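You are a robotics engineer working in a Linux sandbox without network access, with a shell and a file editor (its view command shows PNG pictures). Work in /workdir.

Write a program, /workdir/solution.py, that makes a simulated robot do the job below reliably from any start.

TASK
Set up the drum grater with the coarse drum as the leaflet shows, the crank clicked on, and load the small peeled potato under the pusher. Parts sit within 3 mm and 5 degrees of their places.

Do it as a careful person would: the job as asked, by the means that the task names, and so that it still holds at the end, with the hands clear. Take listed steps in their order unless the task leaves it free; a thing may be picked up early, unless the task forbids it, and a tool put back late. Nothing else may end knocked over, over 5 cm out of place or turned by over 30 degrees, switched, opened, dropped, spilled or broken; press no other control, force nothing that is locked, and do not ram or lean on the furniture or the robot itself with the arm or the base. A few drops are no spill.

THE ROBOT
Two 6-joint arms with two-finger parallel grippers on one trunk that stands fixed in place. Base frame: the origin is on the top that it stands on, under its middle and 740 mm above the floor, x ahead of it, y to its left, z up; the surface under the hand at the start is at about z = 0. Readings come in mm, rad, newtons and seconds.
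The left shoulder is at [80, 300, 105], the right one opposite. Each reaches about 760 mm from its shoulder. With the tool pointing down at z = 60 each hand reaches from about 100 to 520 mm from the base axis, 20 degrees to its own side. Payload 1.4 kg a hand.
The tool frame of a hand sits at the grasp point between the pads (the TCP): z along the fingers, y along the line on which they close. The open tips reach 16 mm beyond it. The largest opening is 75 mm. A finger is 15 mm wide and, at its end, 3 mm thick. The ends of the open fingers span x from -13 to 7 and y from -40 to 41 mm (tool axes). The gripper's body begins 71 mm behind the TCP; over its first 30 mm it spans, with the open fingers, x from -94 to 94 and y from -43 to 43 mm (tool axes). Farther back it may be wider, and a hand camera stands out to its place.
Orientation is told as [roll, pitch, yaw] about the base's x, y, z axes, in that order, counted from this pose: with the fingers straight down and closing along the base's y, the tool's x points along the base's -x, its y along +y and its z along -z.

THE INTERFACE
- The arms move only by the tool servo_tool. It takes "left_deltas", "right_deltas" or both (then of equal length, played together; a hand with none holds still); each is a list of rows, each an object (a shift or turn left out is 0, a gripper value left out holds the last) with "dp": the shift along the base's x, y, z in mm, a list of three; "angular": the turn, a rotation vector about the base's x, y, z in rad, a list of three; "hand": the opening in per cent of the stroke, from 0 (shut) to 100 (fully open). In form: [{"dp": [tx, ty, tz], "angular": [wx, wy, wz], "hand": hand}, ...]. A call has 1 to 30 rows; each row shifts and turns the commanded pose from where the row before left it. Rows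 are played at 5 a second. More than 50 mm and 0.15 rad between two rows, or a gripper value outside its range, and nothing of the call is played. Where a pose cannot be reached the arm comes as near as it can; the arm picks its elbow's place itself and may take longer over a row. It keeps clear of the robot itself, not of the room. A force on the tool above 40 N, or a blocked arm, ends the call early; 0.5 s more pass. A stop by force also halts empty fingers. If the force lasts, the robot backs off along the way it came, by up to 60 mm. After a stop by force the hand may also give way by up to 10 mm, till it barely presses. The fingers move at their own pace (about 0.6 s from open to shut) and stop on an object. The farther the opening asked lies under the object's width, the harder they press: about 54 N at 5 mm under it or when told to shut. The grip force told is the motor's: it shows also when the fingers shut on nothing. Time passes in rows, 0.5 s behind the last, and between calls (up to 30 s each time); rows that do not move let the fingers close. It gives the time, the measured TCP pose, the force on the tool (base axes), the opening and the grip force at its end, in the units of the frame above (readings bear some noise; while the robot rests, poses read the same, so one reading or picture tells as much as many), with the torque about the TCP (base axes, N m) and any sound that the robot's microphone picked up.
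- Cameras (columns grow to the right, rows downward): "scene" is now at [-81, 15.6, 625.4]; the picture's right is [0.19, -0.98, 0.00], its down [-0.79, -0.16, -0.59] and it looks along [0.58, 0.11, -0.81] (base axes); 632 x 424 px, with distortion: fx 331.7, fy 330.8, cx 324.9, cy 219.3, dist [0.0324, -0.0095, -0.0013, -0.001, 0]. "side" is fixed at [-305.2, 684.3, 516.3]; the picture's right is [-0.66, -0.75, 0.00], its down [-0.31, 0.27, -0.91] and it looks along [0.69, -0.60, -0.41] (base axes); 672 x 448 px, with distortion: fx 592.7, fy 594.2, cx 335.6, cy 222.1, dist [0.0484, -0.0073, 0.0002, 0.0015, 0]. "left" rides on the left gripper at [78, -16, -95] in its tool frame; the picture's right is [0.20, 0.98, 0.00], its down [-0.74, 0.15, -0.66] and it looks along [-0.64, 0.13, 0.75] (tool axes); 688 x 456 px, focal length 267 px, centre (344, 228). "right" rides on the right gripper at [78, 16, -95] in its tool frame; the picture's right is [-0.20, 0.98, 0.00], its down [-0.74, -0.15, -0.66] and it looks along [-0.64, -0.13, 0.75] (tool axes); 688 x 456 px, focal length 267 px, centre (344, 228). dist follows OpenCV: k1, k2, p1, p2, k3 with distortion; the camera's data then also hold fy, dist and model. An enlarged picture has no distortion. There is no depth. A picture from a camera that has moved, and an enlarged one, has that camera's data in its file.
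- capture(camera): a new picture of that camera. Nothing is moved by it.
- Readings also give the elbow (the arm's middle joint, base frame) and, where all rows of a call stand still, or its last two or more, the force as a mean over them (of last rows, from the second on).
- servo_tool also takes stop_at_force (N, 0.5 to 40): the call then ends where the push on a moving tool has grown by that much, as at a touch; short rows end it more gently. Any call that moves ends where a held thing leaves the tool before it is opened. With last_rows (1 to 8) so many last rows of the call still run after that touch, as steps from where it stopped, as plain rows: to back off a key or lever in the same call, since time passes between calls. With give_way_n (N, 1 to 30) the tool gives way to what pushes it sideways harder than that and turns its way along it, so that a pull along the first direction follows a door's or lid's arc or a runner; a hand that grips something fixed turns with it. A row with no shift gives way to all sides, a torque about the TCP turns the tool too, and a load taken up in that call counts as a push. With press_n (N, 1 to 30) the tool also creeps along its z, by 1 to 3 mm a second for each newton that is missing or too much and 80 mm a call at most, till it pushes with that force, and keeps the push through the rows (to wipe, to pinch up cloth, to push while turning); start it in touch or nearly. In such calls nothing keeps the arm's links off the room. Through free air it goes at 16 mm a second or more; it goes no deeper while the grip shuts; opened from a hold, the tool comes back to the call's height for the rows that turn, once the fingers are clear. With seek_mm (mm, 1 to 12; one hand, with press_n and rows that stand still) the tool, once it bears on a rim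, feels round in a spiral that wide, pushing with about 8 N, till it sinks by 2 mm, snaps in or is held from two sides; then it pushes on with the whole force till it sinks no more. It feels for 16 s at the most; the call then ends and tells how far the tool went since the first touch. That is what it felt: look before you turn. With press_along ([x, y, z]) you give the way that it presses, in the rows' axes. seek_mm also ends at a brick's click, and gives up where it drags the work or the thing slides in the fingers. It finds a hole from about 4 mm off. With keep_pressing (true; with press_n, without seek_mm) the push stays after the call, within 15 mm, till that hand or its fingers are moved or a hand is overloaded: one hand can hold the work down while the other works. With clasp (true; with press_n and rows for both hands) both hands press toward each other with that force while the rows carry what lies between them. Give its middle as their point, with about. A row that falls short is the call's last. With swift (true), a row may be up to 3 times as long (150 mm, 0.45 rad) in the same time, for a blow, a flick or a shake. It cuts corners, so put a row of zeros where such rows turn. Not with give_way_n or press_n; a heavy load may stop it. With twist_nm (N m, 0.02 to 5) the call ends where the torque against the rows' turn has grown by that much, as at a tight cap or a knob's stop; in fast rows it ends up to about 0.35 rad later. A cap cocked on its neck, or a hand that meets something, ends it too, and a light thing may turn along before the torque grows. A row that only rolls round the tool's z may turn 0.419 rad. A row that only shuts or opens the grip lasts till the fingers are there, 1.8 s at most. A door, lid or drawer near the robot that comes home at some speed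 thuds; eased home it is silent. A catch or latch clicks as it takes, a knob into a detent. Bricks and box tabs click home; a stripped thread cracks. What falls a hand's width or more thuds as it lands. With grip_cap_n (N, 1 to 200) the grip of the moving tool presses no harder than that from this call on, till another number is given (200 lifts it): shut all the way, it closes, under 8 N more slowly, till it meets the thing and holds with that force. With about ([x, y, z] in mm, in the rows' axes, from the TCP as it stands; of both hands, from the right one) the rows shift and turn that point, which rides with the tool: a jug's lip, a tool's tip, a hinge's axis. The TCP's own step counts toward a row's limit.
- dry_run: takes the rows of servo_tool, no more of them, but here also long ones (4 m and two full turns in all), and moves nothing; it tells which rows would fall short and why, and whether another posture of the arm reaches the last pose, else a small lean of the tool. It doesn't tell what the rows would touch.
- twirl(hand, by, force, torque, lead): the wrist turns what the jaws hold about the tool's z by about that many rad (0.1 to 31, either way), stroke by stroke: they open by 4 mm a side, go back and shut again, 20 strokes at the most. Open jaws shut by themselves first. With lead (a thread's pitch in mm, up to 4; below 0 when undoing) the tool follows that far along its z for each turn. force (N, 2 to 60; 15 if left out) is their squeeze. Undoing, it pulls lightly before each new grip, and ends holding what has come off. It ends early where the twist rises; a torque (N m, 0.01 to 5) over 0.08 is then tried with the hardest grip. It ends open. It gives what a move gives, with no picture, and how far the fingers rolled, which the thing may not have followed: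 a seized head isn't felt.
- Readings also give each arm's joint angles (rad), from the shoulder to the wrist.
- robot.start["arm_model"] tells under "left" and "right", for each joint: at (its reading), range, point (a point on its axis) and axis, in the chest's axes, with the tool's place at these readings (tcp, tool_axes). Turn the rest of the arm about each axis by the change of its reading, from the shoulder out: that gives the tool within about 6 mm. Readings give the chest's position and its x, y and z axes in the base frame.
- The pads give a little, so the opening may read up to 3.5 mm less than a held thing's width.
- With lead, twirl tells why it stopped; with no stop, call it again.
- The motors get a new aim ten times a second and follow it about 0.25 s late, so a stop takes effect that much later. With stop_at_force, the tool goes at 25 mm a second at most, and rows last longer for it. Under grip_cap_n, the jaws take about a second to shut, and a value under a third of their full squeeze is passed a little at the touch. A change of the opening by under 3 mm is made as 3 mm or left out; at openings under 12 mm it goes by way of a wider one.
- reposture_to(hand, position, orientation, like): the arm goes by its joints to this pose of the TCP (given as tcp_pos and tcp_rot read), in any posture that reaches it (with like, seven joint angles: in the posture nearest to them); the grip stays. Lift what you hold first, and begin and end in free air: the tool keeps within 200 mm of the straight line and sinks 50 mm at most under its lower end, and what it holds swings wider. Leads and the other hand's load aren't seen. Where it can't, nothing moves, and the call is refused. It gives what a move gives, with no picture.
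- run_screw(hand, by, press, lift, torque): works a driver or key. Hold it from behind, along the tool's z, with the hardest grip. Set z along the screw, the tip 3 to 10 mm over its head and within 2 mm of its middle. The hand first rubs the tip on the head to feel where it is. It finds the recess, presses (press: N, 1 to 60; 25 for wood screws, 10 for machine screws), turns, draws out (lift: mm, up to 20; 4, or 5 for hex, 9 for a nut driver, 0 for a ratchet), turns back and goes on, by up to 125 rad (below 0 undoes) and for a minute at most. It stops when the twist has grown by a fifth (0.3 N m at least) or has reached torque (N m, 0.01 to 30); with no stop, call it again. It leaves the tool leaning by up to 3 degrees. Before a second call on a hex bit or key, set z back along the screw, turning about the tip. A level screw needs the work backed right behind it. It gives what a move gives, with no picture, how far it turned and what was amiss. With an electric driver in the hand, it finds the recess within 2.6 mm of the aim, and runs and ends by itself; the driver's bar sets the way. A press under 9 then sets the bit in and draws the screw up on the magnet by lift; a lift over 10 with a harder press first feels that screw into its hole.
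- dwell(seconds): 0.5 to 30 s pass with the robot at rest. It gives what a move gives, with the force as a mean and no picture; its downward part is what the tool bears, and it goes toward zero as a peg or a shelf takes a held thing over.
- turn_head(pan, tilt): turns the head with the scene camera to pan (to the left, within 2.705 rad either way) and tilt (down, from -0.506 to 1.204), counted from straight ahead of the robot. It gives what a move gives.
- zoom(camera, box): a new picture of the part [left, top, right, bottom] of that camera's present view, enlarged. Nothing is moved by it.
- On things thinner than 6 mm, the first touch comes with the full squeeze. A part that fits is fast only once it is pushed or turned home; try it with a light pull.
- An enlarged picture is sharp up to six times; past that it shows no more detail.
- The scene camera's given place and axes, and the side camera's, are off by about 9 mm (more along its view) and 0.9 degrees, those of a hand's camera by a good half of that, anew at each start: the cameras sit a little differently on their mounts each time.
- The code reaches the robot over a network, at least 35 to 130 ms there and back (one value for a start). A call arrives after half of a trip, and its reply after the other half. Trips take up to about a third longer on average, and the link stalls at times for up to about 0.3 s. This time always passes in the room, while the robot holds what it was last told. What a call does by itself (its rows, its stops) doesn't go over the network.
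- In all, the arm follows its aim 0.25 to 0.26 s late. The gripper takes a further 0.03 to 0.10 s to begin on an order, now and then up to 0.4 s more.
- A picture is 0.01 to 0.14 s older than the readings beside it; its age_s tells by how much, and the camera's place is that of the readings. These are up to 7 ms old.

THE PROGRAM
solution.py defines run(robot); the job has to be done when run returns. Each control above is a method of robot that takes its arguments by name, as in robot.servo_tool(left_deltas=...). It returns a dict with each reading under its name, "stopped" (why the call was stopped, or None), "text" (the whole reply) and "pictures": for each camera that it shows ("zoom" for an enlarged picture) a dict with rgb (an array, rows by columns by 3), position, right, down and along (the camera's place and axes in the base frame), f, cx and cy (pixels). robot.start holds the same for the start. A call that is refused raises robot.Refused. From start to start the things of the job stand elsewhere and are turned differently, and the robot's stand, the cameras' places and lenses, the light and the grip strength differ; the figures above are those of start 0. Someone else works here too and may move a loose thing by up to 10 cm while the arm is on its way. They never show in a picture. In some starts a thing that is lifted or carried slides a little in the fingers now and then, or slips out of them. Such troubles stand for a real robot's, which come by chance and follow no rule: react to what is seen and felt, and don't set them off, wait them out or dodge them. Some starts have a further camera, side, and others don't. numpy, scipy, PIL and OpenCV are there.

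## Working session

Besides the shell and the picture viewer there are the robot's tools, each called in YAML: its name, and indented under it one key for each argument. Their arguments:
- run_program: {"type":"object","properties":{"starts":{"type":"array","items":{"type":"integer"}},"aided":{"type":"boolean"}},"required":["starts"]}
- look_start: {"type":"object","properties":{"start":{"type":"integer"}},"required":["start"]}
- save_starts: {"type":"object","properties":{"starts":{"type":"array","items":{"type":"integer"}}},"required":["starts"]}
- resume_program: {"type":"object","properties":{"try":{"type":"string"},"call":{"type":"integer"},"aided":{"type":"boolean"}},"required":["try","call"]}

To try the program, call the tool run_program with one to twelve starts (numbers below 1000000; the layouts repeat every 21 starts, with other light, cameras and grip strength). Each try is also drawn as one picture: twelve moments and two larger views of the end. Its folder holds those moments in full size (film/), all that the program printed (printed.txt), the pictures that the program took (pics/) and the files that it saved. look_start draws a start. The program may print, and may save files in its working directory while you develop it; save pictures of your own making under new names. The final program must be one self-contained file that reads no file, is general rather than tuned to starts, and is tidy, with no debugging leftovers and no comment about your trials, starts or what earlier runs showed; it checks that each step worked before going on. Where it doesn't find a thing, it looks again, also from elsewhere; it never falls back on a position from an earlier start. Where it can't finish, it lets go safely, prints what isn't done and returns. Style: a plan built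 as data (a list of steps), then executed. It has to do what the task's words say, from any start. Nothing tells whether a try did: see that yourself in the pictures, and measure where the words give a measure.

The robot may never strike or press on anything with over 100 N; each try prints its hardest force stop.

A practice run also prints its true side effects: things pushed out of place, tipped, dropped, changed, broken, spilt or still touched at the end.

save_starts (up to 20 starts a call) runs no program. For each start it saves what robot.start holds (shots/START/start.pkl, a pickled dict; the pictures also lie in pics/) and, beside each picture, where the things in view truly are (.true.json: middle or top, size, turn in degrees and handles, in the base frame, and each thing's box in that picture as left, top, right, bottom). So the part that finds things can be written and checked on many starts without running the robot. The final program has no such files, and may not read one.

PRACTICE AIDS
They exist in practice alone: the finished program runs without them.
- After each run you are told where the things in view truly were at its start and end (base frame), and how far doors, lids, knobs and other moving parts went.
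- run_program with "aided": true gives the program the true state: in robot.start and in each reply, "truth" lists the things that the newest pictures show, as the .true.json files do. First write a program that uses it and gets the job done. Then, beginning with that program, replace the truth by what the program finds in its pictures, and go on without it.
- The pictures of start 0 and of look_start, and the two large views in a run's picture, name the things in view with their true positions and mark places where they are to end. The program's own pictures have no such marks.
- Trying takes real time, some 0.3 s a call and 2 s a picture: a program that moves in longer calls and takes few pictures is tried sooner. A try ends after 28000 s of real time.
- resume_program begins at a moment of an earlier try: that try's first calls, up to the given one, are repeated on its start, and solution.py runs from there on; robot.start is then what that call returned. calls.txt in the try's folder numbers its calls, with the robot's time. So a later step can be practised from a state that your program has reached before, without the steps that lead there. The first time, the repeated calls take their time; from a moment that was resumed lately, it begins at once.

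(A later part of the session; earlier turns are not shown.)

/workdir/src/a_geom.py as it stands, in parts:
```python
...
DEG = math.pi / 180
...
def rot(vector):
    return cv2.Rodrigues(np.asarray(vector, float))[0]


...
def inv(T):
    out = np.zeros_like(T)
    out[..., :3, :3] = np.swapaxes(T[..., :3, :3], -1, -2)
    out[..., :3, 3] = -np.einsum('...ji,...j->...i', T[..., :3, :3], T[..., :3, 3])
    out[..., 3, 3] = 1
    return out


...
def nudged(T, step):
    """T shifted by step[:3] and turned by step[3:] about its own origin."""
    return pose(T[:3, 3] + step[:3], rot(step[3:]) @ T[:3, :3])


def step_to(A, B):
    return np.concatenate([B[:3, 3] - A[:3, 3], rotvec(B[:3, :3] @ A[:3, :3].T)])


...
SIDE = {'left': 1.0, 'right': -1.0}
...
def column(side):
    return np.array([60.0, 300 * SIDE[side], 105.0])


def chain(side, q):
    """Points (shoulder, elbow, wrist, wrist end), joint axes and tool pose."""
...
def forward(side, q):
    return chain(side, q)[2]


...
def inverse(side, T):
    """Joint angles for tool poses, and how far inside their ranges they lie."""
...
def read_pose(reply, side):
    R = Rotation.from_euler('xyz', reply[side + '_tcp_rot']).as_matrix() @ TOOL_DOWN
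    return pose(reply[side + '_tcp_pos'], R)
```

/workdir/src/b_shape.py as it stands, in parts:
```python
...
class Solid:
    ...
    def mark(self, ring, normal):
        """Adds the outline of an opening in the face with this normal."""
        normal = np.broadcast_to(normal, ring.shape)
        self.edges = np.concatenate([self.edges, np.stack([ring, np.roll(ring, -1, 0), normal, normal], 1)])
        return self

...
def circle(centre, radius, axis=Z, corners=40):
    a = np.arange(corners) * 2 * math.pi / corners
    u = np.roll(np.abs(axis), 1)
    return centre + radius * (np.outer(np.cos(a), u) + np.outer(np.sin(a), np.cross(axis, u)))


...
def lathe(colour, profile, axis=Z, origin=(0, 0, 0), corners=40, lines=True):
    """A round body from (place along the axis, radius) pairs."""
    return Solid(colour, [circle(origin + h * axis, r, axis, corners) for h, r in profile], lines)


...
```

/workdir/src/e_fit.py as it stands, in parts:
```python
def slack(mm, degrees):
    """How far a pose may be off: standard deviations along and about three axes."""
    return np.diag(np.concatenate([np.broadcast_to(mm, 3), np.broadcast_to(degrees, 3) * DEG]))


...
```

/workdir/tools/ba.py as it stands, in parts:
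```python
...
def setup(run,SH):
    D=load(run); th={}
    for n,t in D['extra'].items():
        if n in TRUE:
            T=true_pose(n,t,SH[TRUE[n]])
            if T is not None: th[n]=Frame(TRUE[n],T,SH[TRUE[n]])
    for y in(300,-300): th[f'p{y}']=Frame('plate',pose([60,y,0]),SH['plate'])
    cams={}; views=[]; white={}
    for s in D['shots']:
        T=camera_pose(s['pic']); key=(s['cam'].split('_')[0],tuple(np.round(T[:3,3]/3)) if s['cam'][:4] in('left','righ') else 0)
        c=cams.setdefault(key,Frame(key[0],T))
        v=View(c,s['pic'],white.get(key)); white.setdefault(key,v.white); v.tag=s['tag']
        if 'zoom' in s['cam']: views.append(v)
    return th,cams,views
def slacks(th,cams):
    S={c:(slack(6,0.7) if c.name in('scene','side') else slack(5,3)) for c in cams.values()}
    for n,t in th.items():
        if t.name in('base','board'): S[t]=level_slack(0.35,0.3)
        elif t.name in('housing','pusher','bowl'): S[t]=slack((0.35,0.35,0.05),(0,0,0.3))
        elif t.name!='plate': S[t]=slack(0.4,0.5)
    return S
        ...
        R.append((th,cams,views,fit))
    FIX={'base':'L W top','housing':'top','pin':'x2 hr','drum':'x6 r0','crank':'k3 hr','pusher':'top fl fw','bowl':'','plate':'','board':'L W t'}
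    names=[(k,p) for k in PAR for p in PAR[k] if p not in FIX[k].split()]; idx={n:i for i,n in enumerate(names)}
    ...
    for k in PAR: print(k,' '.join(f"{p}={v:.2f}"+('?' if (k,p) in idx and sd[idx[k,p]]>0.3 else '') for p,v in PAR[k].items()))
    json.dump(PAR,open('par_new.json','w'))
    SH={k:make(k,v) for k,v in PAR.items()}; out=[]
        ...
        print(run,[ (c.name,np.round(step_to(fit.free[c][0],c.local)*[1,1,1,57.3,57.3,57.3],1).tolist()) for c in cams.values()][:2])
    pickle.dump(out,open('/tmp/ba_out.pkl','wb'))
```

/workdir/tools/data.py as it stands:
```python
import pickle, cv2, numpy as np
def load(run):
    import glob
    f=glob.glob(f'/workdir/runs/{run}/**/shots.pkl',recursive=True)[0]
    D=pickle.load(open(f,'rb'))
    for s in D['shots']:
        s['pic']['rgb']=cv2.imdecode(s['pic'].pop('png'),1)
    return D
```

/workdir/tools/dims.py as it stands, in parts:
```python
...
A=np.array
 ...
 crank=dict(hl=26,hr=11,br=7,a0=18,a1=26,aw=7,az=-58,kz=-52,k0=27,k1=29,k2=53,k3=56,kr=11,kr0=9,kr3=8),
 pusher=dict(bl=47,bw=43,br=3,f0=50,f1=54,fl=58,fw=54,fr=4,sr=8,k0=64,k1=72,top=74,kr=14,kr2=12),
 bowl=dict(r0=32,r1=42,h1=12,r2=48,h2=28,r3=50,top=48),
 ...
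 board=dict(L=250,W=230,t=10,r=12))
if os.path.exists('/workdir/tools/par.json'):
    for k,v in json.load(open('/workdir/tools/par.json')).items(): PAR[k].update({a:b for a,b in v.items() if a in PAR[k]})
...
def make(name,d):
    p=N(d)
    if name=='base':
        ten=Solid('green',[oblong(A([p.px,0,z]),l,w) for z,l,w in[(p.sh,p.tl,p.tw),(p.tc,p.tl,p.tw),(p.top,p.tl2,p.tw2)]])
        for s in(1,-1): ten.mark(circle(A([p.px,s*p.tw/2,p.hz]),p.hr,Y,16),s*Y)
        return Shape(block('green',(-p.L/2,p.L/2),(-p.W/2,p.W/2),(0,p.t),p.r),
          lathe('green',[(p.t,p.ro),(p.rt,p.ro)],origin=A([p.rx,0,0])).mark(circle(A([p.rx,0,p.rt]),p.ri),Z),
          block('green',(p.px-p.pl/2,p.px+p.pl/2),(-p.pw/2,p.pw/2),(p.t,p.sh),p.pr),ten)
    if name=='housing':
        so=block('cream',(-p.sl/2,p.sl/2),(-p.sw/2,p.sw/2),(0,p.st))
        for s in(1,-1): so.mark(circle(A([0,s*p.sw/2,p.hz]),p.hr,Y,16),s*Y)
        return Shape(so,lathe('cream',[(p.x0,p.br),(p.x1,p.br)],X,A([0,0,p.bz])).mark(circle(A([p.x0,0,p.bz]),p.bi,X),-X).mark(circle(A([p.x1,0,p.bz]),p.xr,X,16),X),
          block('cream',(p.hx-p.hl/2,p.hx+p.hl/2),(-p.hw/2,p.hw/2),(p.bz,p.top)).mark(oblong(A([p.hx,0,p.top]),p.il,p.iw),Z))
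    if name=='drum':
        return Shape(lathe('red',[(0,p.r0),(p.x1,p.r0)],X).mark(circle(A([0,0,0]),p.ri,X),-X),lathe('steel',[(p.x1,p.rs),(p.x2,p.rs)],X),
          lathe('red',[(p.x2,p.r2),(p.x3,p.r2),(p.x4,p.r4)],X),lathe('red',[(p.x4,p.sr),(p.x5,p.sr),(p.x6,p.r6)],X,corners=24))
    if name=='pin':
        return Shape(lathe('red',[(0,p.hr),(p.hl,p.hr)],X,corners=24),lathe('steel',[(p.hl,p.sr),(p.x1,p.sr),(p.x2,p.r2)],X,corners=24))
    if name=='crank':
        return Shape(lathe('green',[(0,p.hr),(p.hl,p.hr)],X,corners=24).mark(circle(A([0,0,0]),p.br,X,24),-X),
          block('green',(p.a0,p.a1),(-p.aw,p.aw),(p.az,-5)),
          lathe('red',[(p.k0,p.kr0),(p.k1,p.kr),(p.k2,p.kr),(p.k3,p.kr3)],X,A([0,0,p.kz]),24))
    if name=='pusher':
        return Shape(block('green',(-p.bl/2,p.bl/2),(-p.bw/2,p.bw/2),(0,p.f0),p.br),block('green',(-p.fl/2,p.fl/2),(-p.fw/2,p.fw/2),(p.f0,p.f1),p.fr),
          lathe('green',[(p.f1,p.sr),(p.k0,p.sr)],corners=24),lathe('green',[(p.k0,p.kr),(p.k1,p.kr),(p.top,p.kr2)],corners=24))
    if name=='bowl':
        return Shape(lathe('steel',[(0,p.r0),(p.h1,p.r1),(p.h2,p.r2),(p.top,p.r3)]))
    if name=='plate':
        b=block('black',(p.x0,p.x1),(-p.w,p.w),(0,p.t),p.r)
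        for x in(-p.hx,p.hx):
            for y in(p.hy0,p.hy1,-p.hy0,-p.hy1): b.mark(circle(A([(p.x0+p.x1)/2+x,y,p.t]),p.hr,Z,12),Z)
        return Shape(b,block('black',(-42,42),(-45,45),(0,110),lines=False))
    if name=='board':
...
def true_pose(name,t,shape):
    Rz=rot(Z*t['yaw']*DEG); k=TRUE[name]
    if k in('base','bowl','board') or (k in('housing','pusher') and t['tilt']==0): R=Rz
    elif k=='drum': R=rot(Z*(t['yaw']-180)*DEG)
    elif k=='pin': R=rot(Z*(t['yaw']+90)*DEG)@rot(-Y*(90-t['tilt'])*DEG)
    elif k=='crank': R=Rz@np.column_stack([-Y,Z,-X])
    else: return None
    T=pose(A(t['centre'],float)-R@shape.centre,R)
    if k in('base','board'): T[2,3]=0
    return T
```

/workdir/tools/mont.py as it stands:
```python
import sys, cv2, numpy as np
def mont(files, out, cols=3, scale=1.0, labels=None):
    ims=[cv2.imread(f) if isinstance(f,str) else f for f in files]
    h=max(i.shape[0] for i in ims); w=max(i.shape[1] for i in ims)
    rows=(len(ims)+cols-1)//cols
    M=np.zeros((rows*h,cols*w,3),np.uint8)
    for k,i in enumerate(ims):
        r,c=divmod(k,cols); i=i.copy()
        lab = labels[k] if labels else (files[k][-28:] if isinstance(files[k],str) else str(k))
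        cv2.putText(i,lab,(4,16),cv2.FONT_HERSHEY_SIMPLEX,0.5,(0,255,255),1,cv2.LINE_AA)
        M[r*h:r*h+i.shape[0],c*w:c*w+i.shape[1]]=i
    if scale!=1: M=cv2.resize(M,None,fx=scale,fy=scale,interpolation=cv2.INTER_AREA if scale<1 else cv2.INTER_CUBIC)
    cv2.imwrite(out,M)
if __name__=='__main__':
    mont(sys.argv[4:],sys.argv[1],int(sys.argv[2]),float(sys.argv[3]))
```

View /workdir/view/a.png

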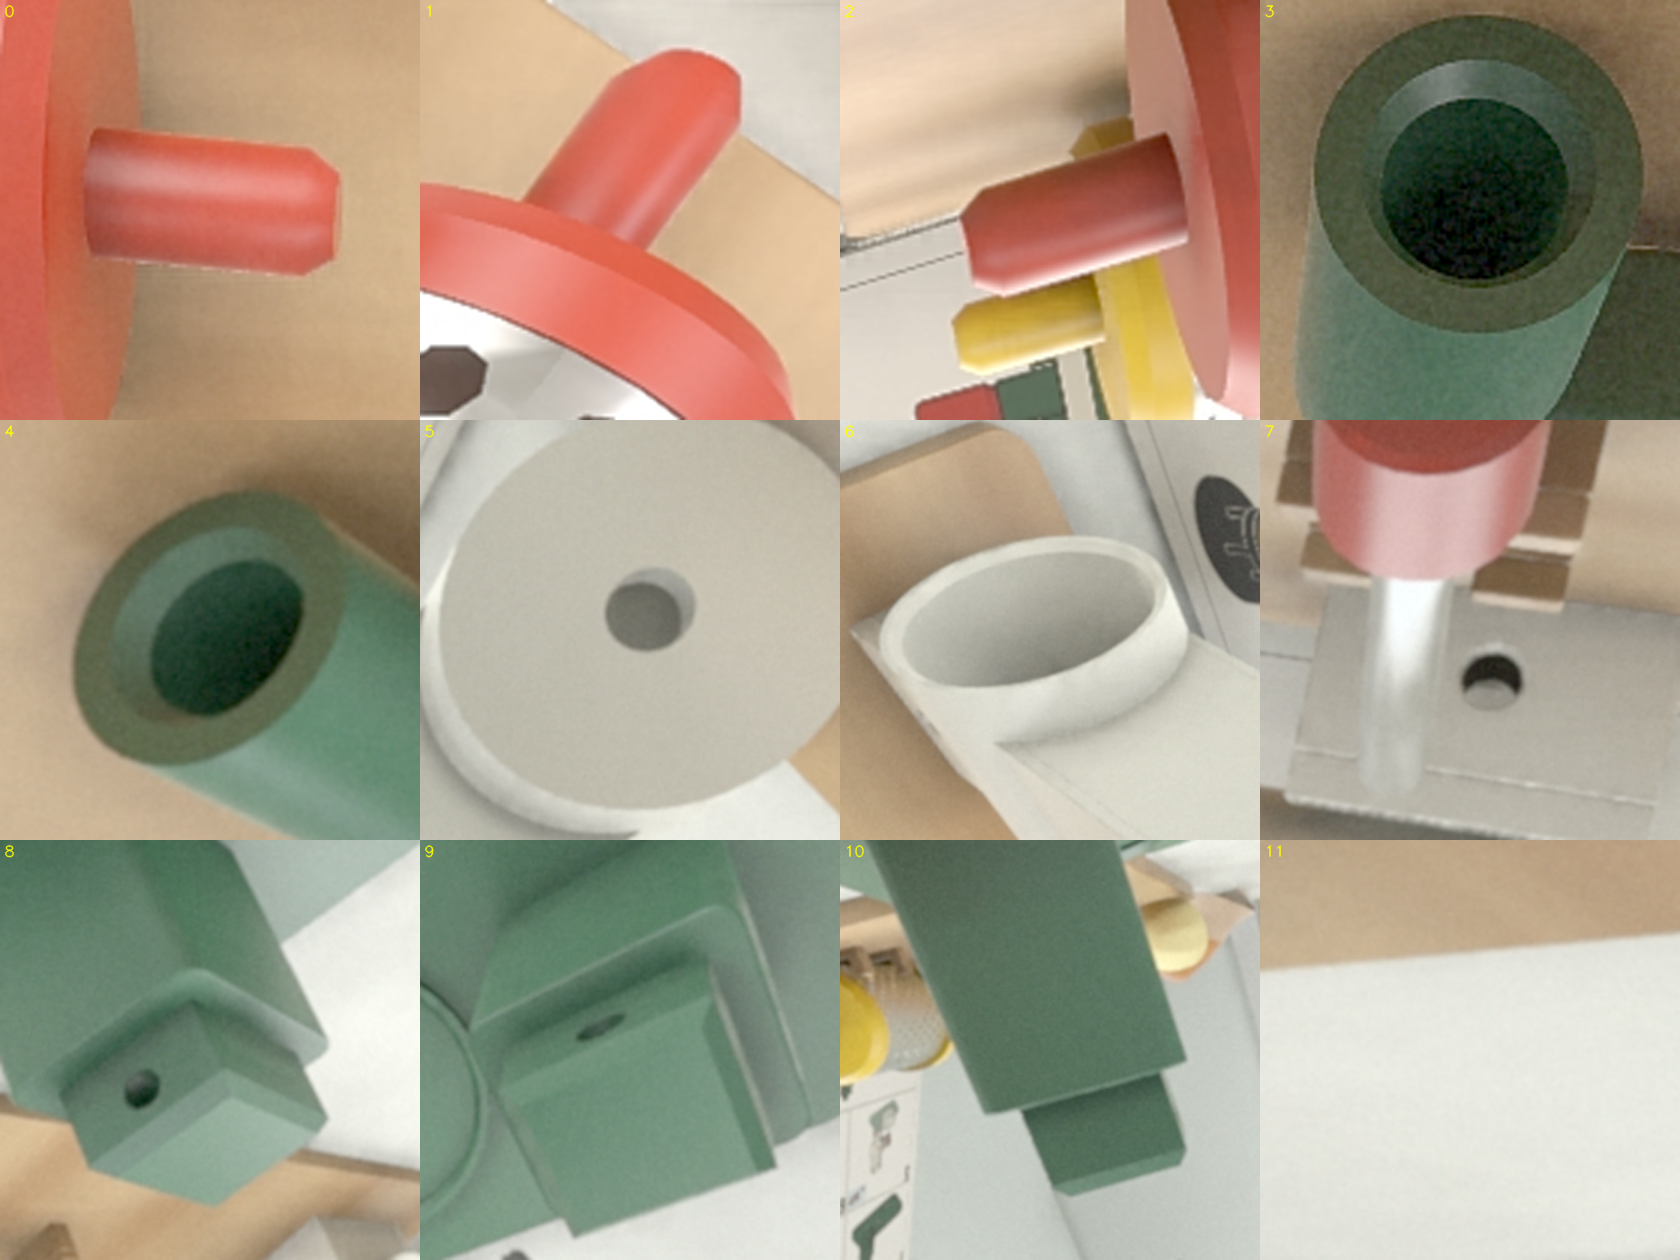

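```bash
cd /workdir/tools && python - <<'E'
from data import load
from mont import mont
import cv2, numpy as np
out=[]
def Z(run): return [s for s in load(run)['shots'] if s['cam'] in('left_zoom','right_zoom')]
S=Z('009_start24'); S2=Z('009_start17'); S3=Z('009_start11')
def crop(s,cx,cy,r=70):
    im=s['pic']['rgb'][...,::-1]; H,W=im.shape[:2]
    x=int(min(max(cx*W,r),W-r)); y=int(min(max(cy*H,r),H-r))
    c=im[y-r:y+r,x-r:x+r].astype('float32')
    c=(255*(c/255)**0.6).astype('uint8')
    return cv2.resize(c,(420,420),interpolation=cv2.INTER_CUBIC)
out=[crop(S2[5],0.15,0.55,110),crop(S2[0],0.55,0.1,120),crop(S2[10],0.55,0.33,100),crop(S2[21],0.55,0.45,170),crop(S2[22],0.5,0.55,170),crop(S2[7],0.6,0.4,220),crop(S2[6],0.4,0.25,190)]
D=load('007_start8')
out+= [crop(s,0.5,0.5,160) for s in D['shots'] if 'housing' in s['tag']]
D=load('007_start6')
out+= [crop(s,0.5,0.5,160) for s in D['shots'] if 'housing' in s['tag']]
mont(out,'../view/a.png',4,1)
E
```

```text
(no output)
```

View /workdir/view/a.png

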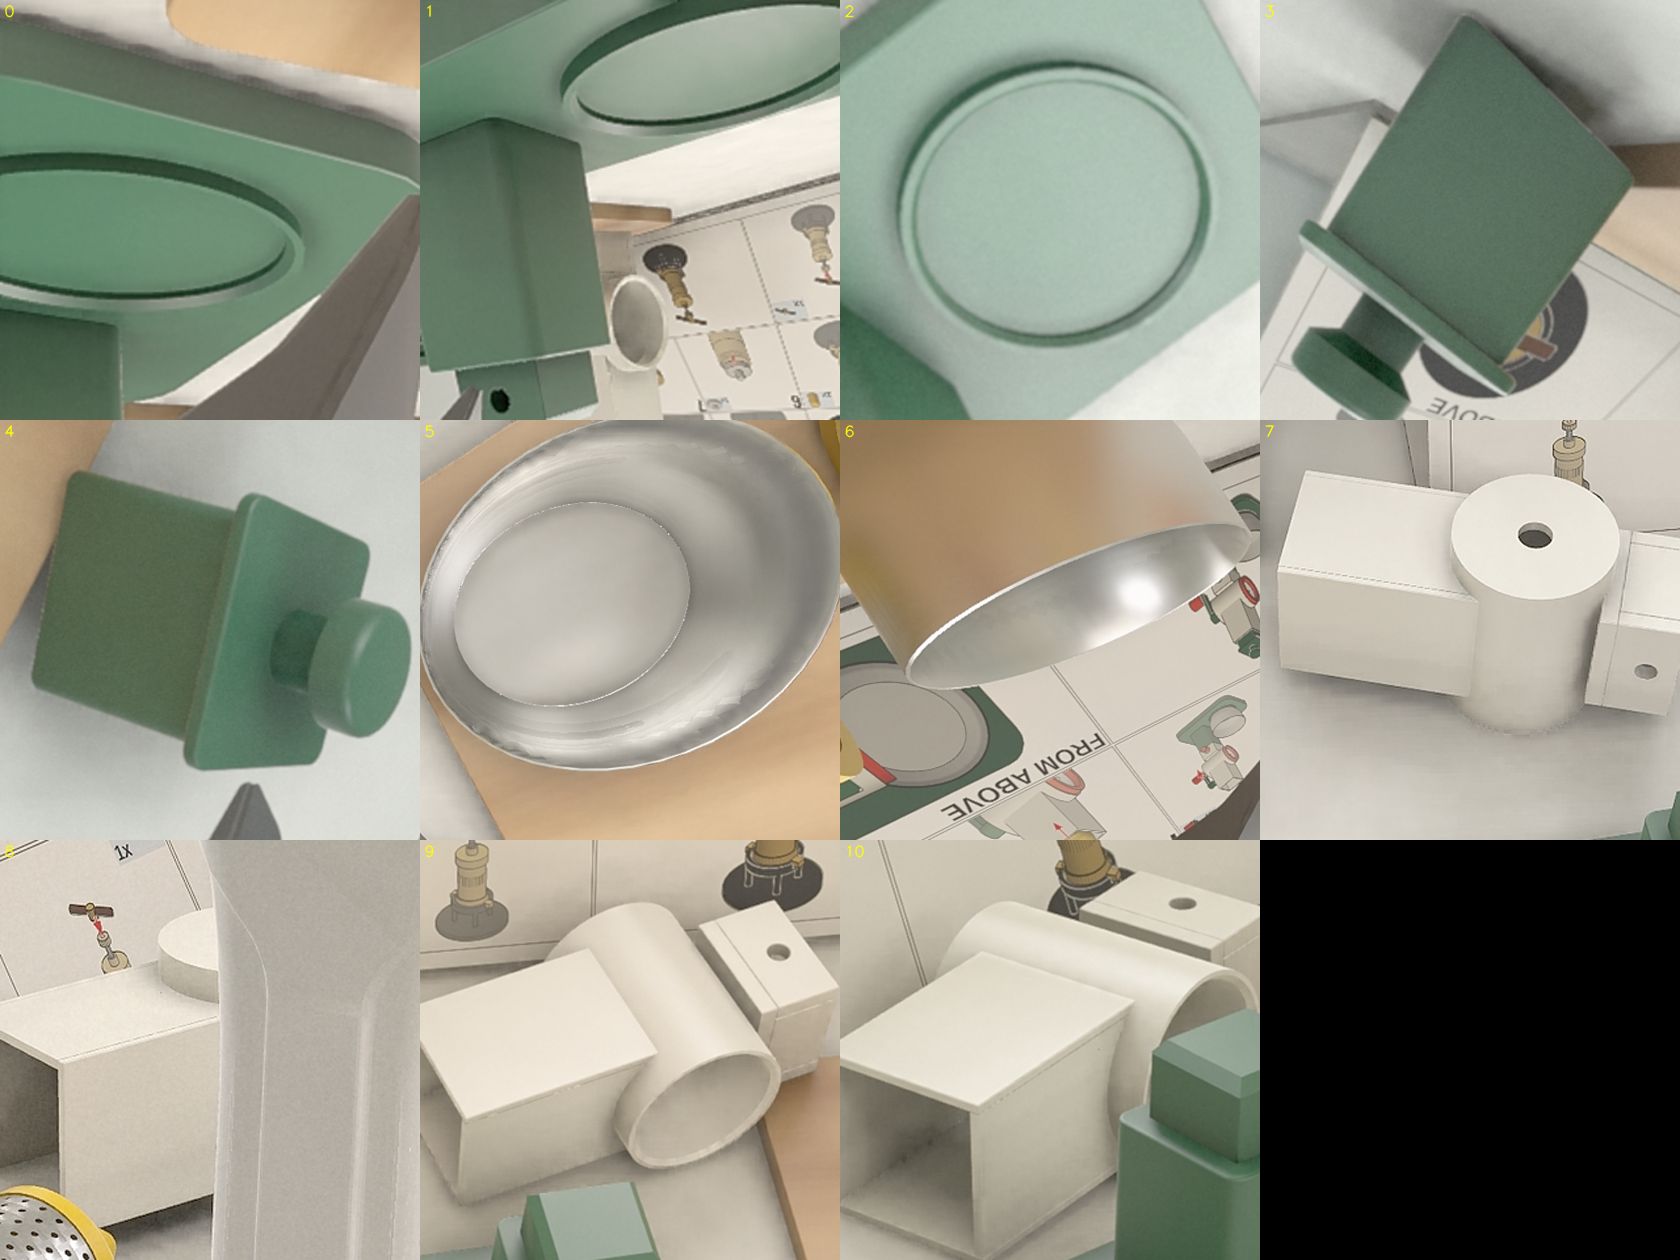

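```bash
cd /workdir/tools && python - <<'E'
s=open('dims.py').read()
s=s.replace("""lathe('green',[(p.t,p.ro),(p.rt,p.ro)],origin=A([p.rx,0,0])).mark(circle(A([p.rx,0,p.rt]),p.ri),Z),""",
"""lathe('green',[(p.t,p.ro),(p.rt,p.ro)],origin=A([p.rx,0,0])),""")
s=s.replace(""".mark(circle(A([0,0,0]),p.br,X,24),-X),""",""".mark(circle(A([0,0,0]),p.br,X,24),-X),""")
s=s.replace("lathe('green',[(p.k0,p.kr),(p.k1,p.kr),(p.top,p.kr2)],corners=24))","lathe('green',[(p.k00,p.sr),(p.k0,p.kr),(p.top,p.kr)],corners=24))")
s=s.replace("lathe('green',[(p.f1,p.sr),(p.k0,p.sr)],corners=24)","lathe('green',[(p.f1,p.sr),(p.k00,p.sr)],corners=24)")
s=s.replace("k0=64,k1=72,top=74,kr=14,kr2=12","k0=64,k00=60,top=74,kr=14")
s=s.replace("elif k=='drum': R=rot(Z*(t['yaw']-180)*DEG)","elif k=='drum': R=rot(Z*((t['yaw'] if t['yaw']>70 else 90)-180)*DEG)")
open('dims.py','w').write(s)
import json
P=json.load(open('par_new.json'))
P['base'].update(t=13,rt=17.5,ro=41.4); P['housing'].update(bi=27.6,br=31.7); P['drum'].update(x5=104,r6=3.6); P['pusher'].update(k00=60,k0=64,kr=15)
json.dump(P,open('par.json','w'))
s=open('ba.py').read()
s=s.replace("elif t.name!='plate': S[t]=slack(0.4,0.5)","elif t.name=='drum': S[t]=slack(0.4,(0.5,0.5,1.5))\n        elif t.name!='plate': S[t]=slack(0.4,0.5)")
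s=s.replace("v.tag=s['tag']","v.tag=s['tag']; v.shot=s")
s=s.replace("    pickle.dump(out,","""    pickle.dump([[(v.camera.name,v.tag,v.camera.T,fit.free[v.camera][0],v.shot['read'],v.shot['cmd'],max([s for (w,t),s in fit.support.items() if w is v and t.name!='board']+[0])) for v in views] for th,cams,views,fit in R],open('/tmp/ba_cams.pkl','wb'))
    pickle.dump(out,""")
s=s.replace("'drum':'x6 r0'","'drum':'x6 r0 x5'").replace("'housing':'top'","'housing':'top bi'")
open('ba.py','w').write(s)
E
time python ba.py 009_start17,009_start11,009_start24 "[2,1.5,1.2,1.0]"
```

```text
009_start17 11.6 sc:base:0.65 sc:housing:0.79 sc:pin:0.53 sc:drum:0.70 sc:crank:0.60 sc:bowl:0.72 sc:plate:0.78 sc:plate:0.78 le:base:0.58 le:base:0.75 le:base:0.78 le:drum:0.52 le:drum:0.68 le:drum:0.62 le:bowl:0.71 le:bowl:0.90 le:bowl:0.67 ri:base:0.61 ri:base:0.54 ri:base:0.61 ri:housing:0.59 ri:housing:0.72 ri:housing:0.62 ri:pin:0.42 ri:pin:0.56 ri:pin:0.70 ri:crank:0.26 ri:crank:0.57 ri:crank:0.43
009_start11 12.4 sc:base:0.65 sc:housing:0.88 sc:pin:0.53 sc:drum:0.57 sc:pusher:0.62 sc:crank:0.53 sc:bowl:0.68 sc:plate:0.79 sc:plate:0.78 le:base:0.52 le:base:0.75 le:base:0.58 le:drum:0.29 le:drum:0.64 le:drum:0.60 le:bowl:0.79 le:bowl:0.72 le:bowl:0.75 ri:base:0.53 ri:base:0.75 ri:base:0.50 ri:housing:0.73 ri:housing:0.86 ri:housing:0.73 ri:pin:0.51 ri:pin:0.55 ri:pin:0.70 ri:crank:0.38 ri:crank:0.63 ri:crank:0.40 ri:pusher:0.59 ri:pusher:0.60 ri:pusher:0.56
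009_start24 9.9 sc:base:0.70 sc:housing:0.67 sc:pin:0.51 sc:drum:0.68 sc:pusher:0.65 sc:crank:0.60 sc:bowl:0.72 sc:plate:0.77 sc:plate:0.77 le:base:0.54 le:base:0.46 le:base:0.60 le:drum:0.62 le:drum:0.60 le:drum:0.46 le:bowl:0.32 le:bowl:0.64 le:bowl:0.85 ri:base:0.60 ri:base:0.83 ri:base:0.53 ri:housing:0.68 ri:housing:0.75 ri:housing:0.76 ri:pin:0.59 ri:pin:0.65 ri:pin:0.57 ri:crank:0.30 ri:crank:0.54 ri:crank:0.61 ri:pusher:0.55 ri:pusher:0.68 ri:pusher:0.61
base L=190.00 W=116.00 r=24.37 t=13.65 rx=-36.11 ro=41.10 ri=37.21? rt=17.46 px=45.04 pl=49.15 pw=47.22 pr=4.00 sh=79.86 tl=35.90 tw=33.86 tc=99.73 top=104.00 tl2=30.13 tw2=28.29 hz=91.99 hr=4.26
housing sl=49.79 sw=47.95 st=33.14 hz=12.24 hr=4.02 bz=62.00 br=31.71 x0=-42.26 x1=40.11 bi=27.60 xr=6.57 hl=58.19 hw=53.87 hx=0.00 top=156.00 il=51.89 iw=48.18
drum x1=8.13 r0=29.50 ri=23.79 rs=26.30 x2=73.93 r2=26.77 x3=80.16 x4=83.67 r4=23.86 sr=5.79 x5=104.00 x6=107.00 r6=4.02
pin hl=17.33 hr=9.00 sr=3.56 x1=73.14 x2=74.00 r2=1.90
crank hl=23.52 hr=11.00 br=7.85 a0=18.17 a1=24.11 aw=7.24 az=-57.31 kz=-51.94 k0=24.54 k1=28.22 k2=54.48 k3=56.00 kr=10.82 kr0=7.96 kr3=9.05
pusher bl=47.57 bw=44.45 br=0.50 f0=47.08 f1=50.39 fl=58.00 fw=54.00 fr=5.00 sr=8.82 k0=64.49 k00=60.57 top=74.00 kr=14.78
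bowl r0=35.99 r1=44.38 h1=15.66? r2=46.25 h2=20.77 r3=49.71 top=46.81
plate x0=-35.70 x1=34.04 w=99.36 t=0.71 r=8.81 hx=20.02 hy0=49.83 hy1=96.22 hr=3.04
board L=250.00 W=230.00 t=10.00 r=9.85
009_start17 [('scene', [-0.9, 7.8, -8.5, -0.5, 0.9, 0.5]), ('left', [0.0, 0.0, 0.0, 0.0, 0.0, 0.0])]
009_start11 [('scene', [8.0, -1.9, -10.6, 0.4, 0.0, 0.3]), ('left', [0.0, 0.0, 0.0, 0.0, 0.0, 0.0])]
009_start24 [('scene', [-14.2, -0.6, 3.3, -0.1, -0.1, -0.5]), ('left', [0.0, 0.0, 0.0, 0.0, 0.0, 0.0])]
real	0m52.977s
user	1m4.157s
sys	0m5.719s
```

```bash
cd /workdir/tools && cat > kerr.py <<'E'
import pickle,sys
for n in ['a_geom','b_shape','c_parts']: exec(open(f'/workdir/src/{n}.py').read())
from scipy.optimize import least_squares
np.set_printoptions(precision=2,suppress=True,linewidth=170)
R=pickle.load(open('/tmp/ba_cams.pkl','rb'))
def torque(side,q,load=0):
    (sh,el,wr,en),ax,T=chain(side,q)
    M=[((sh+el)/2,0.6,1),((el+wr)/2,0.5,2),((wr+en)/2,0.35,3),(en+40*ax[5],0.35,4),(T[:3,3]-100*ax[5]-30*T[:3,0],0.6,5)]
    piv=(column(side),sh,el,wr,en,en)
    return np.array([sum(ax[j]@np.cross(c-piv[j],[0,0,-9.81*m]) for c,m,k in M if k>=j)/1000 for j in range(6)])
for run in R:
  for side in SIDE:
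    V=[v for v in run if v[0]==side and v[6]>0.42]
    rows=[]
    for cam,tag,T,T0,read,cmd,sup in V:
        H=read_pose(read,side); q=inverse(side,H)[0]; qc=inverse(side,cmd[side])[0]
        rows.append((q,T,inv(H)@T0,qc,torque(side,q)))
        if len(sys.argv)>1: print(side,tag[:16].ljust(16),round(sup,2),q,step_to(T0,T)*[1,1,1,57.3,57.3,57.3],(qc-q)*57.3)
    def res(p,mode):
        out=[]
        for q,T,M,qc,tq in rows:
            dq=p[:6].copy()
            if mode>=1: dq=dq+p[12:18]*tq
            if mode>=2: dq=dq+p[18:24]*np.tanh(tq/0.05)
            if mode>=3: dq=dq+p[24:30]*np.sign(qc-q)
            C=forward(side,q+dq*DEG)@nudged(M,p[6:12]*[1,1,1,DEG,DEG,DEG])
            out.append(step_to(C,T)*[1,1,1,150,150,150])
        return np.concatenate(out+[p/np.array([2]*6+[4]*3+[0.6]*3+[1]*6+[1]*12)])
    for mode in (0,1,2,3):
        s=least_squares(res,np.zeros(30),args=(mode,),loss='soft_l1')
        r=s.fun[:-30].reshape(-1,6)
        print(side,len(rows),mode,'rms',np.sqrt((r**2).mean(0))/[1,1,1,2.62,2.62,2.62],'off',s.x[:6],'cam',s.x[6:12]) 
        if mode>=2: print('      flex',s.x[12:18],'lash',s.x[18:24],'dir',s.x[24:30])
E
python kerr.py 1 | head -90
```

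```text
left drum grater base 0.58 [-1.51 -0.74  2.74  0.23  0.81 -0.11] [-18.81  -5.23   6.88  -3.04  -0.21  -0.07] [-2.12 -1.12  1.74 -1.71  1.06  0.04]
left drum grater base 0.75 [-0.9   0.14  1.29  1.36  0.27 -1.84] [-9.64 -2.27 15.5  -2.34 -1.54  0.54] [-1.39 -0.29  0.94 -0.36  1.27 -1.25]
left drum grater base 0.78 [-0.51 -0.16  1.69  1.41 -0.55  1.69] [-8.03  0.95 11.19 -1.85 -1.97  0.53] [-0.18 -0.67  0.94  0.6  -1.65  1.22]
left coarse grating d 0.52 [-1.46 -0.32  2.46  0.81  1.03 -0.79] [-17.35 -11.95   2.14  -2.92  -0.6    0.72] [-2.29 -0.74  1.15 -0.53  1.18 -1.08]
left coarse grating d 0.68 [ 0.28  0.1   1.87  1.08 -0.36 -1.58] [-11.38  10.31  11.03   0.35  -3.14   0.94] [-0.32 -1.91  2.73 -1.37  0.12 -0.25]
left coarse grating d 0.62 [ 0.2  -0.55  2.31  1.03 -0.54  1.29] [-9.61  1.71  8.87 -0.32 -3.05  0.83] [ 0.48 -1.01  1.15  0.94 -2.35  2.66]
left small steel bowl 0.71 [-0.25 -0.58  2.73 -0.14  0.89  0.36] [-8.33 -2.19  3.58 -1.42 -3.58 -1.68] [-1.25 -2.19  2.24 -0.28  0.19  0.16]
left small steel bowl 0.9 [ 0.57  0.05  1.86  0.74 -0.25 -1.78] [-10.54   3.67  14.96   2.15  -0.92   1.49] [ 0.02 -1.51  1.89 -0.91  0.44 -0.44]
left small steel bowl 0.67 [-0.42 -0.04  1.87  1.11  0.87 -1.55] [-7.27 -3.06 14.42 -2.47 -2.9  -0.02] [-1.69 -0.94  2.57 -0.85  2.26 -0.13]
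left 9 0 rms [4.74 6.21 2.11 0.62 0.58 0.68] off [-0.36 -1.55  2.49 -3.57 -0.2  -1.  ] cam [ -6.71  -2.59 -16.15  -0.22  -0.31   0.05]
left 9 1 rms [4.36 6.12 0.93 0.69 0.58 0.61] off [ 0.   -3.17  6.07 -3.2  -0.31 -0.76] cam [ -5.35  -2.63 -14.4    0.07  -0.31   0.07]
left 9 2 rms [4.18 6.21 1.1  0.65 0.6  0.53] off [ 0.03 -2.74  5.73 -2.71 -0.37 -0.76] cam [ -5.17  -2.44 -14.08   0.02  -0.42   0.06]
      flex [-0.    0.26 -0.9   0.7  -0.27 -0.03] lash [ 0.   -0.44  0.54 -0.41  0.35 -0.08] dir [0. 0. 0. 0. 0. 0.]
left 9 3 rms [2.99 6.66 1.02 0.71 0.72 0.6 ] off [-0.34 -2.38  3.99 -2.13 -0.39 -1.  ] cam [ -3.27  -1.24 -13.61  -0.36   0.17  -0.  ]
      flex [-0.    0.27 -0.69  0.45  0.14 -0.  ] lash [ 0.   -0.41  0.5  -0.36  0.34  0.4 ] dir [0.59 0.41 0.5  0.19 0.76 0.47]
right drum grater base 0.61 [ 0.32 -0.63  2.62  0.64  1.27 -0.99] [  0.97  -8.31 -10.38  -1.46  -0.96  -0.64] [ 0.14  0.08  0.12  0.5   1.22 -0.74]
right drum grater base 0.54 [ 1.42  0.24  1.28  1.22 -0.61  1.68] [ -7.51   3.47 -10.1   -1.49  -0.31   0.16] [ 0.21  0.56 -0.47  0.55 -1.08  0.45]
right drum grater base 0.61 [ 1.15  0.22  1.38  1.26 -0.07 -1.43] [ 5.42 -3.56  2.2  -1.22 -1.66  0.18] [-0.51 -1.16  0.51  0.67  0.6  -0.64]
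right grater housing   0.59 [ 0.68 -0.6   2.77 -0.32 -0.2  -0.02] [ -5.18  -4.17 -10.83  -1.41   0.27  -0.43] [-0.69 -0.43  1.08 -1.74 -0.41  0.32]
right grater housing   0.72 [-0.16 -0.26  2.2   0.3   1.02 -1.72] [ 2.65 -7.34 -4.51 -0.22 -0.06 -0.97] [-0.36  0.73 -0.66 -0.78  0.95 -0.32]
right grater housing   0.62 [ 0.68 -0.04  1.65  0.87 -0.72  1.91] [-2.39  7.31 -4.57 -0.56  0.36  0.51] [ 0.44  0.99 -1.37  1.41 -0.82  0.68]
right locking pin      0.42 [ 1.37 -0.24  2.38  1.3  -0.97  1.52] [-3.53  0.03 -4.03 -0.87  1.16 -1.11] [ 0.28 -0.15  0.95  0.28 -1.06 -0.27]
right locking pin      0.56 [-0.03  0.03  2.05  1.34  0.28  1.75] [-3.99  3.17  5.57  2.06 -2.23  1.03] [-0.25  0.53 -0.81  0.67  0.87  0.58]
right locking pin      0.7 [-0.03 -0.19  2.25  1.12  0.79 -1.72] [ 0.57 -9.33 -4.36 -1.19 -0.89 -0.36] [ 0.41  0.13  0.85  0.26  1.11 -0.32]
right grater crank     0.57 [ 0.27 -0.25  2.23  0.89 -0.7   1.84] [ 0.08  7.49 -3.74  0.28  0.39  0.18] [ 0.2   0.76 -0.36  0.2  -1.04  0.22]
right grater crank     0.43 [ 0.18 -0.15  1.97  1.04 -0.07 -1.37] [-1.55 -6.05  4.09 -1.68 -0.39  0.09] [-0.61  0.56 -1.    0.66  0.77 -0.82]
right 11 0 rms [2.01 0.93 2.5  0.59 0.86 0.41] off [ 0.07  0.23  0.58 -0.61 -0.58 -0.54] cam [ 6.43  0.78 -4.71  0.47  0.87 -0.04]
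right 11 1 rms [1.98 1.19 1.83 0.53 0.82 0.42] off [ 0.11 -0.36 -0.89 -0.38 -0.61 -0.5 ] cam [ 7.04  0.64 -4.22  0.48  0.95 -0.03]
right 11 2 rms [2.12 1.13 1.67 0.44 0.79 0.42] off [ 0.1  -0.3  -0.57 -0.48 -0.47 -0.51] cam [ 6.85  0.63 -4.64  0.46  0.97 -0.03]
      flex [-0.    0.14  0.32 -0.26  0.9   0.03] lash [-0.   -0.08 -0.14  0.08 -0.47 -0.18] dir [0. 0. 0. 0. 0. 0.]
right 11 3 rms [1.96 1.51 1.3  0.42 0.68 0.26] off [ 0.08 -0.39 -0.98 -0.54 -0.45 -0.56] cam [ 7.47  0.34 -4.86  0.43  1.06 -0.03]
      flex [-0.    0.16  0.45 -0.55  0.57  0.05] lash [-0.   -0.1  -0.23  0.15 -0.42 -0.12] dir [-0.2  -0.02  0.1  -0.02 -0.03 -0.33]
left drum grater base 0.52 [-1.11 -0.64  2.74  0.13  0.72 -0.47] [10.84  4.28  0.39  2.38 -0.82 -0.47] [-0.56 -0.19  0.82 -1.19  1.04 -0.79]
left drum grater base 0.75 [-0.34  0.13  1.57  1.32 -0.36 -1.58] [  0.35   5.46 -10.83   1.18  -0.31  -1.24] [ 0.45  0.76 -1.09  0.86 -0.89 -0.3 ]
left drum grater base 0.58 [ 0.02 -0.61  2.73 -0.1  -1.05  1.5 ] [-2.59 -8.47 -1.22  0.32  0.04 -0.32] [ 0.93 -0.15  0.39 -0.37 -1.49  1.12]
left coarse grating d 0.64 [ 0.27  0.06  1.93  1.05 -0.34 -1.58] [-4.86  4.34 -8.7   0.47 -0.19 -1.12] [ 0.75  0.72 -0.96  0.59 -1.08 -0.09]
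left coarse grating d 0.6 [ 0.2  -0.57  2.33  1.03 -0.56  1.32] [  5.05 -10.83  -1.45   0.15   0.17  -1.02] [ 0.6  -0.18  0.28  1.23 -1.15  1.06]
left small steel bowl 0.79 [-0.27 -0.62  2.76 -0.14  0.88  0.37] [ 9.52  4.07  3.45  1.05  1.36 -0.99] [-0.02 -0.24  0.58 -0.38  0.41 -0.2 ]
left small steel bowl 0.72 [ 0.56  0.01  1.91  0.71 -0.23 -1.78] [-11.99  -9.96  -0.51   4.38  -1.95   0.7 ] [ 0.56  0.74 -0.79  0.43 -0.81 -0.59]
left small steel bowl 0.75 [-0.45 -0.07  1.91  1.09  0.9  -1.56] [ 5.78 10.97  0.1   1.57  1.08  0.46] [-0.05  0.67  0.57  0.59  0.8   0.7 ]
left 8 0 rms [3.91 5.37 3.7  1.29 0.98 0.66] off [ 0.14 -0.14  0.21  0.48  0.11  1.2 ] cam [-7.45 -0.21  7.06  0.26 -0.48  0.12]
left 8 1 rms [3.52 5.33 2.91 1.17 0.94 0.63] off [0.07 1.12 0.96 0.14 0.22 1.19] cam [-8.02 -0.09  7.06 -0.05 -0.59  0.12]
left 8 2 rms [3.48 5.29 2.93 1.11 0.93 0.7 ] off [0.11 0.88 0.85 0.14 0.19 1.28] cam [-7.87 -0.13  7.2  -0.01 -0.58  0.12]
      flex [-0.   -0.34 -0.22  0.33 -0.03  0.04] lash [0.   0.21 0.2  0.02 0.03 0.32] dir [0. 0. 0. 0. 0. 0.]
left 8 3 rms [4.13 5.84 1.64 0.71 0.5  0.63] off [0.31 1.08 2.12 1.85 0.14 1.03] cam [-8.15 -1.01  6.01  0.26 -0.66  0.15]
      flex [ 0.   -0.37 -0.57 -3.42 -0.04  0.02] lash [0.   0.25 0.39 0.34 0.12 0.08] dir [-0.37  0.08  0.19 -1.26 -0.13 -0.46]
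right drum grater base 0.53 [ 0.86 -0.46  2.71 -0.27  0.07 -0.1 ] [-6.12  2.77  0.1   0.38 -1.31  0.75] [-0.46 -0.77  0.97 -1.29 -0.45  0.65]
right drum grater base 0.75 [ 0.86  0.05  1.52  0.92 -0.32  1.86] [-5.99  3.53  2.87  0.62 -0.99  0.67] [-0.06  0.85 -1.    1.08 -0.73  0.72]
right drum grater base 0.5 [ 1.51  0.43  1.49  0.84 -1.04  1.35] [-5.72  6.81 -3.61  0.44 -0.27  0.2 ] [ 0.24  1.14 -0.55 -0.46 -1.02 -0.13]
right grater housing   0.73 [ 1.11 -0.48  2.73 -0.19 -0.93 -0.21] [-5.17  4.86 -1.56  0.5  -0.92  0.54] [-0.49 -0.36  0.9  -1.41  0.46 -0.87]
right grater housing   0.86 [ 0.39 -0.12  1.63  1.1   0.02 -1.63] [-6.75  1.72  0.37  0.37 -1.53  0.42] [-0.18  0.89 -1.03  0.39  0.22 -0.43]
right grater housing   0.73 [ 1.2   0.46  1.8   1.29 -1.04 -1.9 ] [-5.99 -2.48 -0.78  1.19 -0.76 -0.25] [ 0.38  0.65  0.82 -0.63 -1.15 -0.69]
right locking pin      0.51 [ 1.26 -0.13  2.32  1.07 -0.91  1.58] [-5.45  7.97 -1.45  1.26 -0.33 -0.02] [ 0.58 -0.28  0.54 -0.14  0.59  1.15]
right locking pin      0.55 [ 0.4  -0.16  2.01  1.02  0.36 -1.94] [-4.62  0.91  1.72  0.31 -1.55  0.37] [-0.52  0.78 -1.27  0.7   0.8  -0.44]
right locking pin      0.7 [-0.11 -0.54  2.61  0.41  0.85 -0.46] [-2.73 -0.8   1.42 -0.47 -1.63  0.88] [-0.13 -0.14  0.88 -0.96  0.76  0.92]
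right grater crank     0.63 [ 0.69 -0.18  2.11  0.99 -0.69  1.57] [-1.32  3.87  0.93  0.77 -0.82  0.15] [ 0.32  0.83  0.72 -0.58 -0.98  0.5 ]
right potato pusher    0.59 [-0.77 -0.02  2.26  0.74  1.17 -1.04] [-4.79 -1.49 -0.57 -1.02 -1.48  0.38] [-0.67  0.5   0.13  0.04  1.36 -0.91]
right potato pusher    0.6 [-0.1  -0.03  1.66  1.08 -0.34  1.65] [-2.52 -2.28  5.96  0.5  -1.37  0.33] [ 0.47  0.59 -1.03  0.8  -0.64  0.46]
right potato pusher    0.56 [ 0.59 -0.26  2.27  0.95 -1.01  1.37] [-3.03  3.16  1.09  1.15 -0.98  0.51] [ 0.28 -0.06  0.59 -0.71 -1.18 -0.44]
right 13 0 rms [2.17 2.64 2.23 0.34 0.27 0.31] off [ 0.3  -0.57  1.49 -2.21  0.1  -0.14] cam [-1.86  2.55 -4.99  0.04  0.05 -0.13]
right 13 1 rms [1.95 2.69 1.22 0.34 0.32 0.32] off [ 0.38 -1.74  1.64 -2.04  0.06 -0.03] cam [-0.92  2.66 -3.93  0.06  0.11 -0.13]
right 13 2 rms [2.01 2.5  1.17 0.38 0.3  0.33] off [ 0.37 -1.43  1.5  -2.23  0.05 -0.06] cam [-0.9   2.84 -4.05  0.04  0.13 -0.13]
      flex [ 0.    0.27 -0.1  -0.04  0.03 -0.  ] lash [ 0.   -0.3   0.32  0.38  0.02 -0.06] dir [0. 0. 0. 0. 0. 0.]
right 13 3 rms [1.74 2.09 1.25 0.4  0.34 0.23] off [ 0.44 -1.42  1.71 -2.23 -0.08  0.06] cam [-0.54  2.67 -4.87  0.02  0.11 -0.12]
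      flex [ 0.    0.33 -0.17 -0.29  0.54 -0.  ] lash [ 0.   -0.3   0.34  0.48 -0.06  0.03] dir [-0.29 -0.26 -0.06 -0.03 -0.   -0.18]
left drum grater base 0.54 [-1.34 -0.42  2.61 -0.03  0.65 -0.03] [10.89 -3.43  4.14  3.03 -1.68 -1.27] [ 0.21 -0.86  1.06 -1.78  0.06  1.  ]
left drum grater base 0.46 [-0.99  0.08  1.53  0.89  0.09 -1.91] [ -1.51 -15.68 -12.25   6.25  -2.64  -1.54] [ 0.36  0.83 -0.95  0.94 -0.68 -0.29]
left drum grater base 0.6 [-0.69 -0.29  2.54 -0.37 -0.87  1.87] [-10.7   -5.63  -3.34   0.77  -2.26  -0.6 ] [ 0.51 -0.77  0.75 -1.3  -0.99  0.48]
left coarse grating d 0.62 [-1.53 -0.74  2.75  0.16  0.78 -0.05] [ 9.46 -5.06  4.99  2.98 -2.06 -0.99] [-1.38 -1.22  1.04  2.13  3.24 -3.01]
left coarse grating d 0.6 [-1.37  0.17  1.61  1.3   0.34  1.89] [-11.52  -1.69 -11.15   1.57  -0.64  -2.56] [ 0.55 -0.58  0.72 -0.76 -1.37 -0.48]
left coarse grating d 0.46 [-0.42 -0.31  2.35  0.4  -0.87  1.7 ] [ 1.17 -9.9  -0.65  1.9   1.64 -2.19] [ 1.08 -1.49  1.6  -2.27 -1.85 -1.85]
left small steel bowl 0.64 [-0.08 -0.78  2.6   0.43 -0.34  1.52] [ -2.39 -16.13  -2.08   2.52  -1.36  -0.78] [ 2.26 -1.43  1.92 -2.03 -2.58 -0.53]
left small steel bowl 0.85 [-0.87  0.01  1.98  0.78  0.41  1.65] [ 3.51 -0.04 -8.18 -0.8   1.2   5.02] [ 0.28 -0.77  1.1  -1.33  0.59 -0.14]
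left 8 0 rms [4.79 8.04 0.81 1.86 1.31 2.62] off [-0.35  0.03  0.15  0.68  0.96  2.38] cam [-9.52 -1.59  8.13  0.24 -0.4   0.24]
left 8 1 rms [4.74 8.08 0.7  1.79 1.35 2.64] off [-0.35 -0.02  1.09  0.26  1.01  2.4 ] cam [-9.41 -1.73  8.76  0.23 -0.45  0.25]
left 8 2 rms [4.63 8.34 0.73 1.68 1.31 2.66] off [-0.41  0.08  1.18  0.31  1.12  2.43] cam [-9.52 -1.38  9.03  0.15 -0.54  0.23]
      flex [-0.   -0.07 -0.3   0.65  0.06  0.  ] lash [-0.    0.02  0.26  0.09  0.26  0.27] dir [0. 0. 0. 0. 0. 0.]
left 8 3 rms [6.91 3.66 0.49 1.66 1.16 2.56] off [-0.67  0.63 -0.69  0.4   1.53  2.56] cam [-8.44 -2.41 10.79  0.2  -0.64  0.28]
      flex [-0.    0.22 -0.37  1.39  0.15  0.02] lash [-0.    0.15 -0.16  0.12  0.34  0.68] dir [-0.05  1.95  2.41  0.21  0.06  0.54]
right drum grater base 0.6 [-0.77 -0.81  2.42  1.37  0.96 -1.64] [-2.48 -1.2  -2.08 -0.48 -0.53 -0.65] [ 0.77 -0.31  0.88 -0.27  0.96  0.8 ]
right drum grater base 0.83 [ 1.45  0.12  1.74  1.39 -0.42 -1.48] [-0.66  0.09 -0.1   0.25 -1.14 -0.19] [-0.11  0.86 -1.27  0.91 -0.62 -0.77]
right drum grater base 0.53 [ 1.46 -0.18  1.97  1.25 -0.52  0.58] [-2.16  0.02 -4.4  -0.84 -1.58 -0.51] [ 0.09 -0.71  0.68 -0.69 -0.61  0.09]
right grater housing   0.68 [-1.15 -0.44  2.6   0.36  1.07 -0.69] [ 0.87 -0.2  -5.07  0.76 -0.3  -0.11] [-0.16  0.65  0.7  -1.16  0.83 -0.14]
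right grater housing   0.75 [-0.09 -0.25  1.69  1.14 -0.02  1.53] [-0.1  -0.44 -0.04 -0.15  0.54 -0.74] [ 0.26  0.69 -1.15  0.77 -0.65  0.55]
right grater housing   0.76 [-0.94  0.11  1.99  1.12  0.79  1.67] [ 1.82 -0.37 -1.99  0.59  0.61  0.5 ] [-0.28  0.89  0.5  -0.7   1.11  0.  ]
right locking pin      0.59 [-1.27 -0.33  2.43  1.19  0.96 -1.74] [-3.28 -3.13 -2.14 -0.05 -0.   -0.17] [-0.29 -0.36  0.74  0.37  0.86 -0.4 ]
right locking pin      0.65 [ 0.43 -0.78  2.44  0.88 -0.6   1.33] [-1.26  1.09 -0.93 -0.25 -0.42 -0.72] [-0.05 -0.19  0.8   0.57 -0.69  0.34]
right locking pin      0.57 [-0.96 -0.34  2.31  1.29  0.32  1.59] [ 1.97 -1.39 -0.97  0.3   0.66  0.01] [-0.42  0.43 -1.06  0.68  0.75  0.44]
right grater crank     0.54 [-0.76 -0.17  2.09  1.21 -0.21  1.79] [ 0.34 -0.8   0.58  0.48 -0.13 -0.39] [ 0.15  0.57 -0.91  0.6  -0.66  0.48]
right grater crank     0.61 [-0.15 -0.41  2.37  1.08 -0.79  1.13] [ 0.84  0.64 -1.65 -0.44 -0.13 -0.82] [ 0.11 -0.04  1.04 -0.96 -0.87 -0.79]
```

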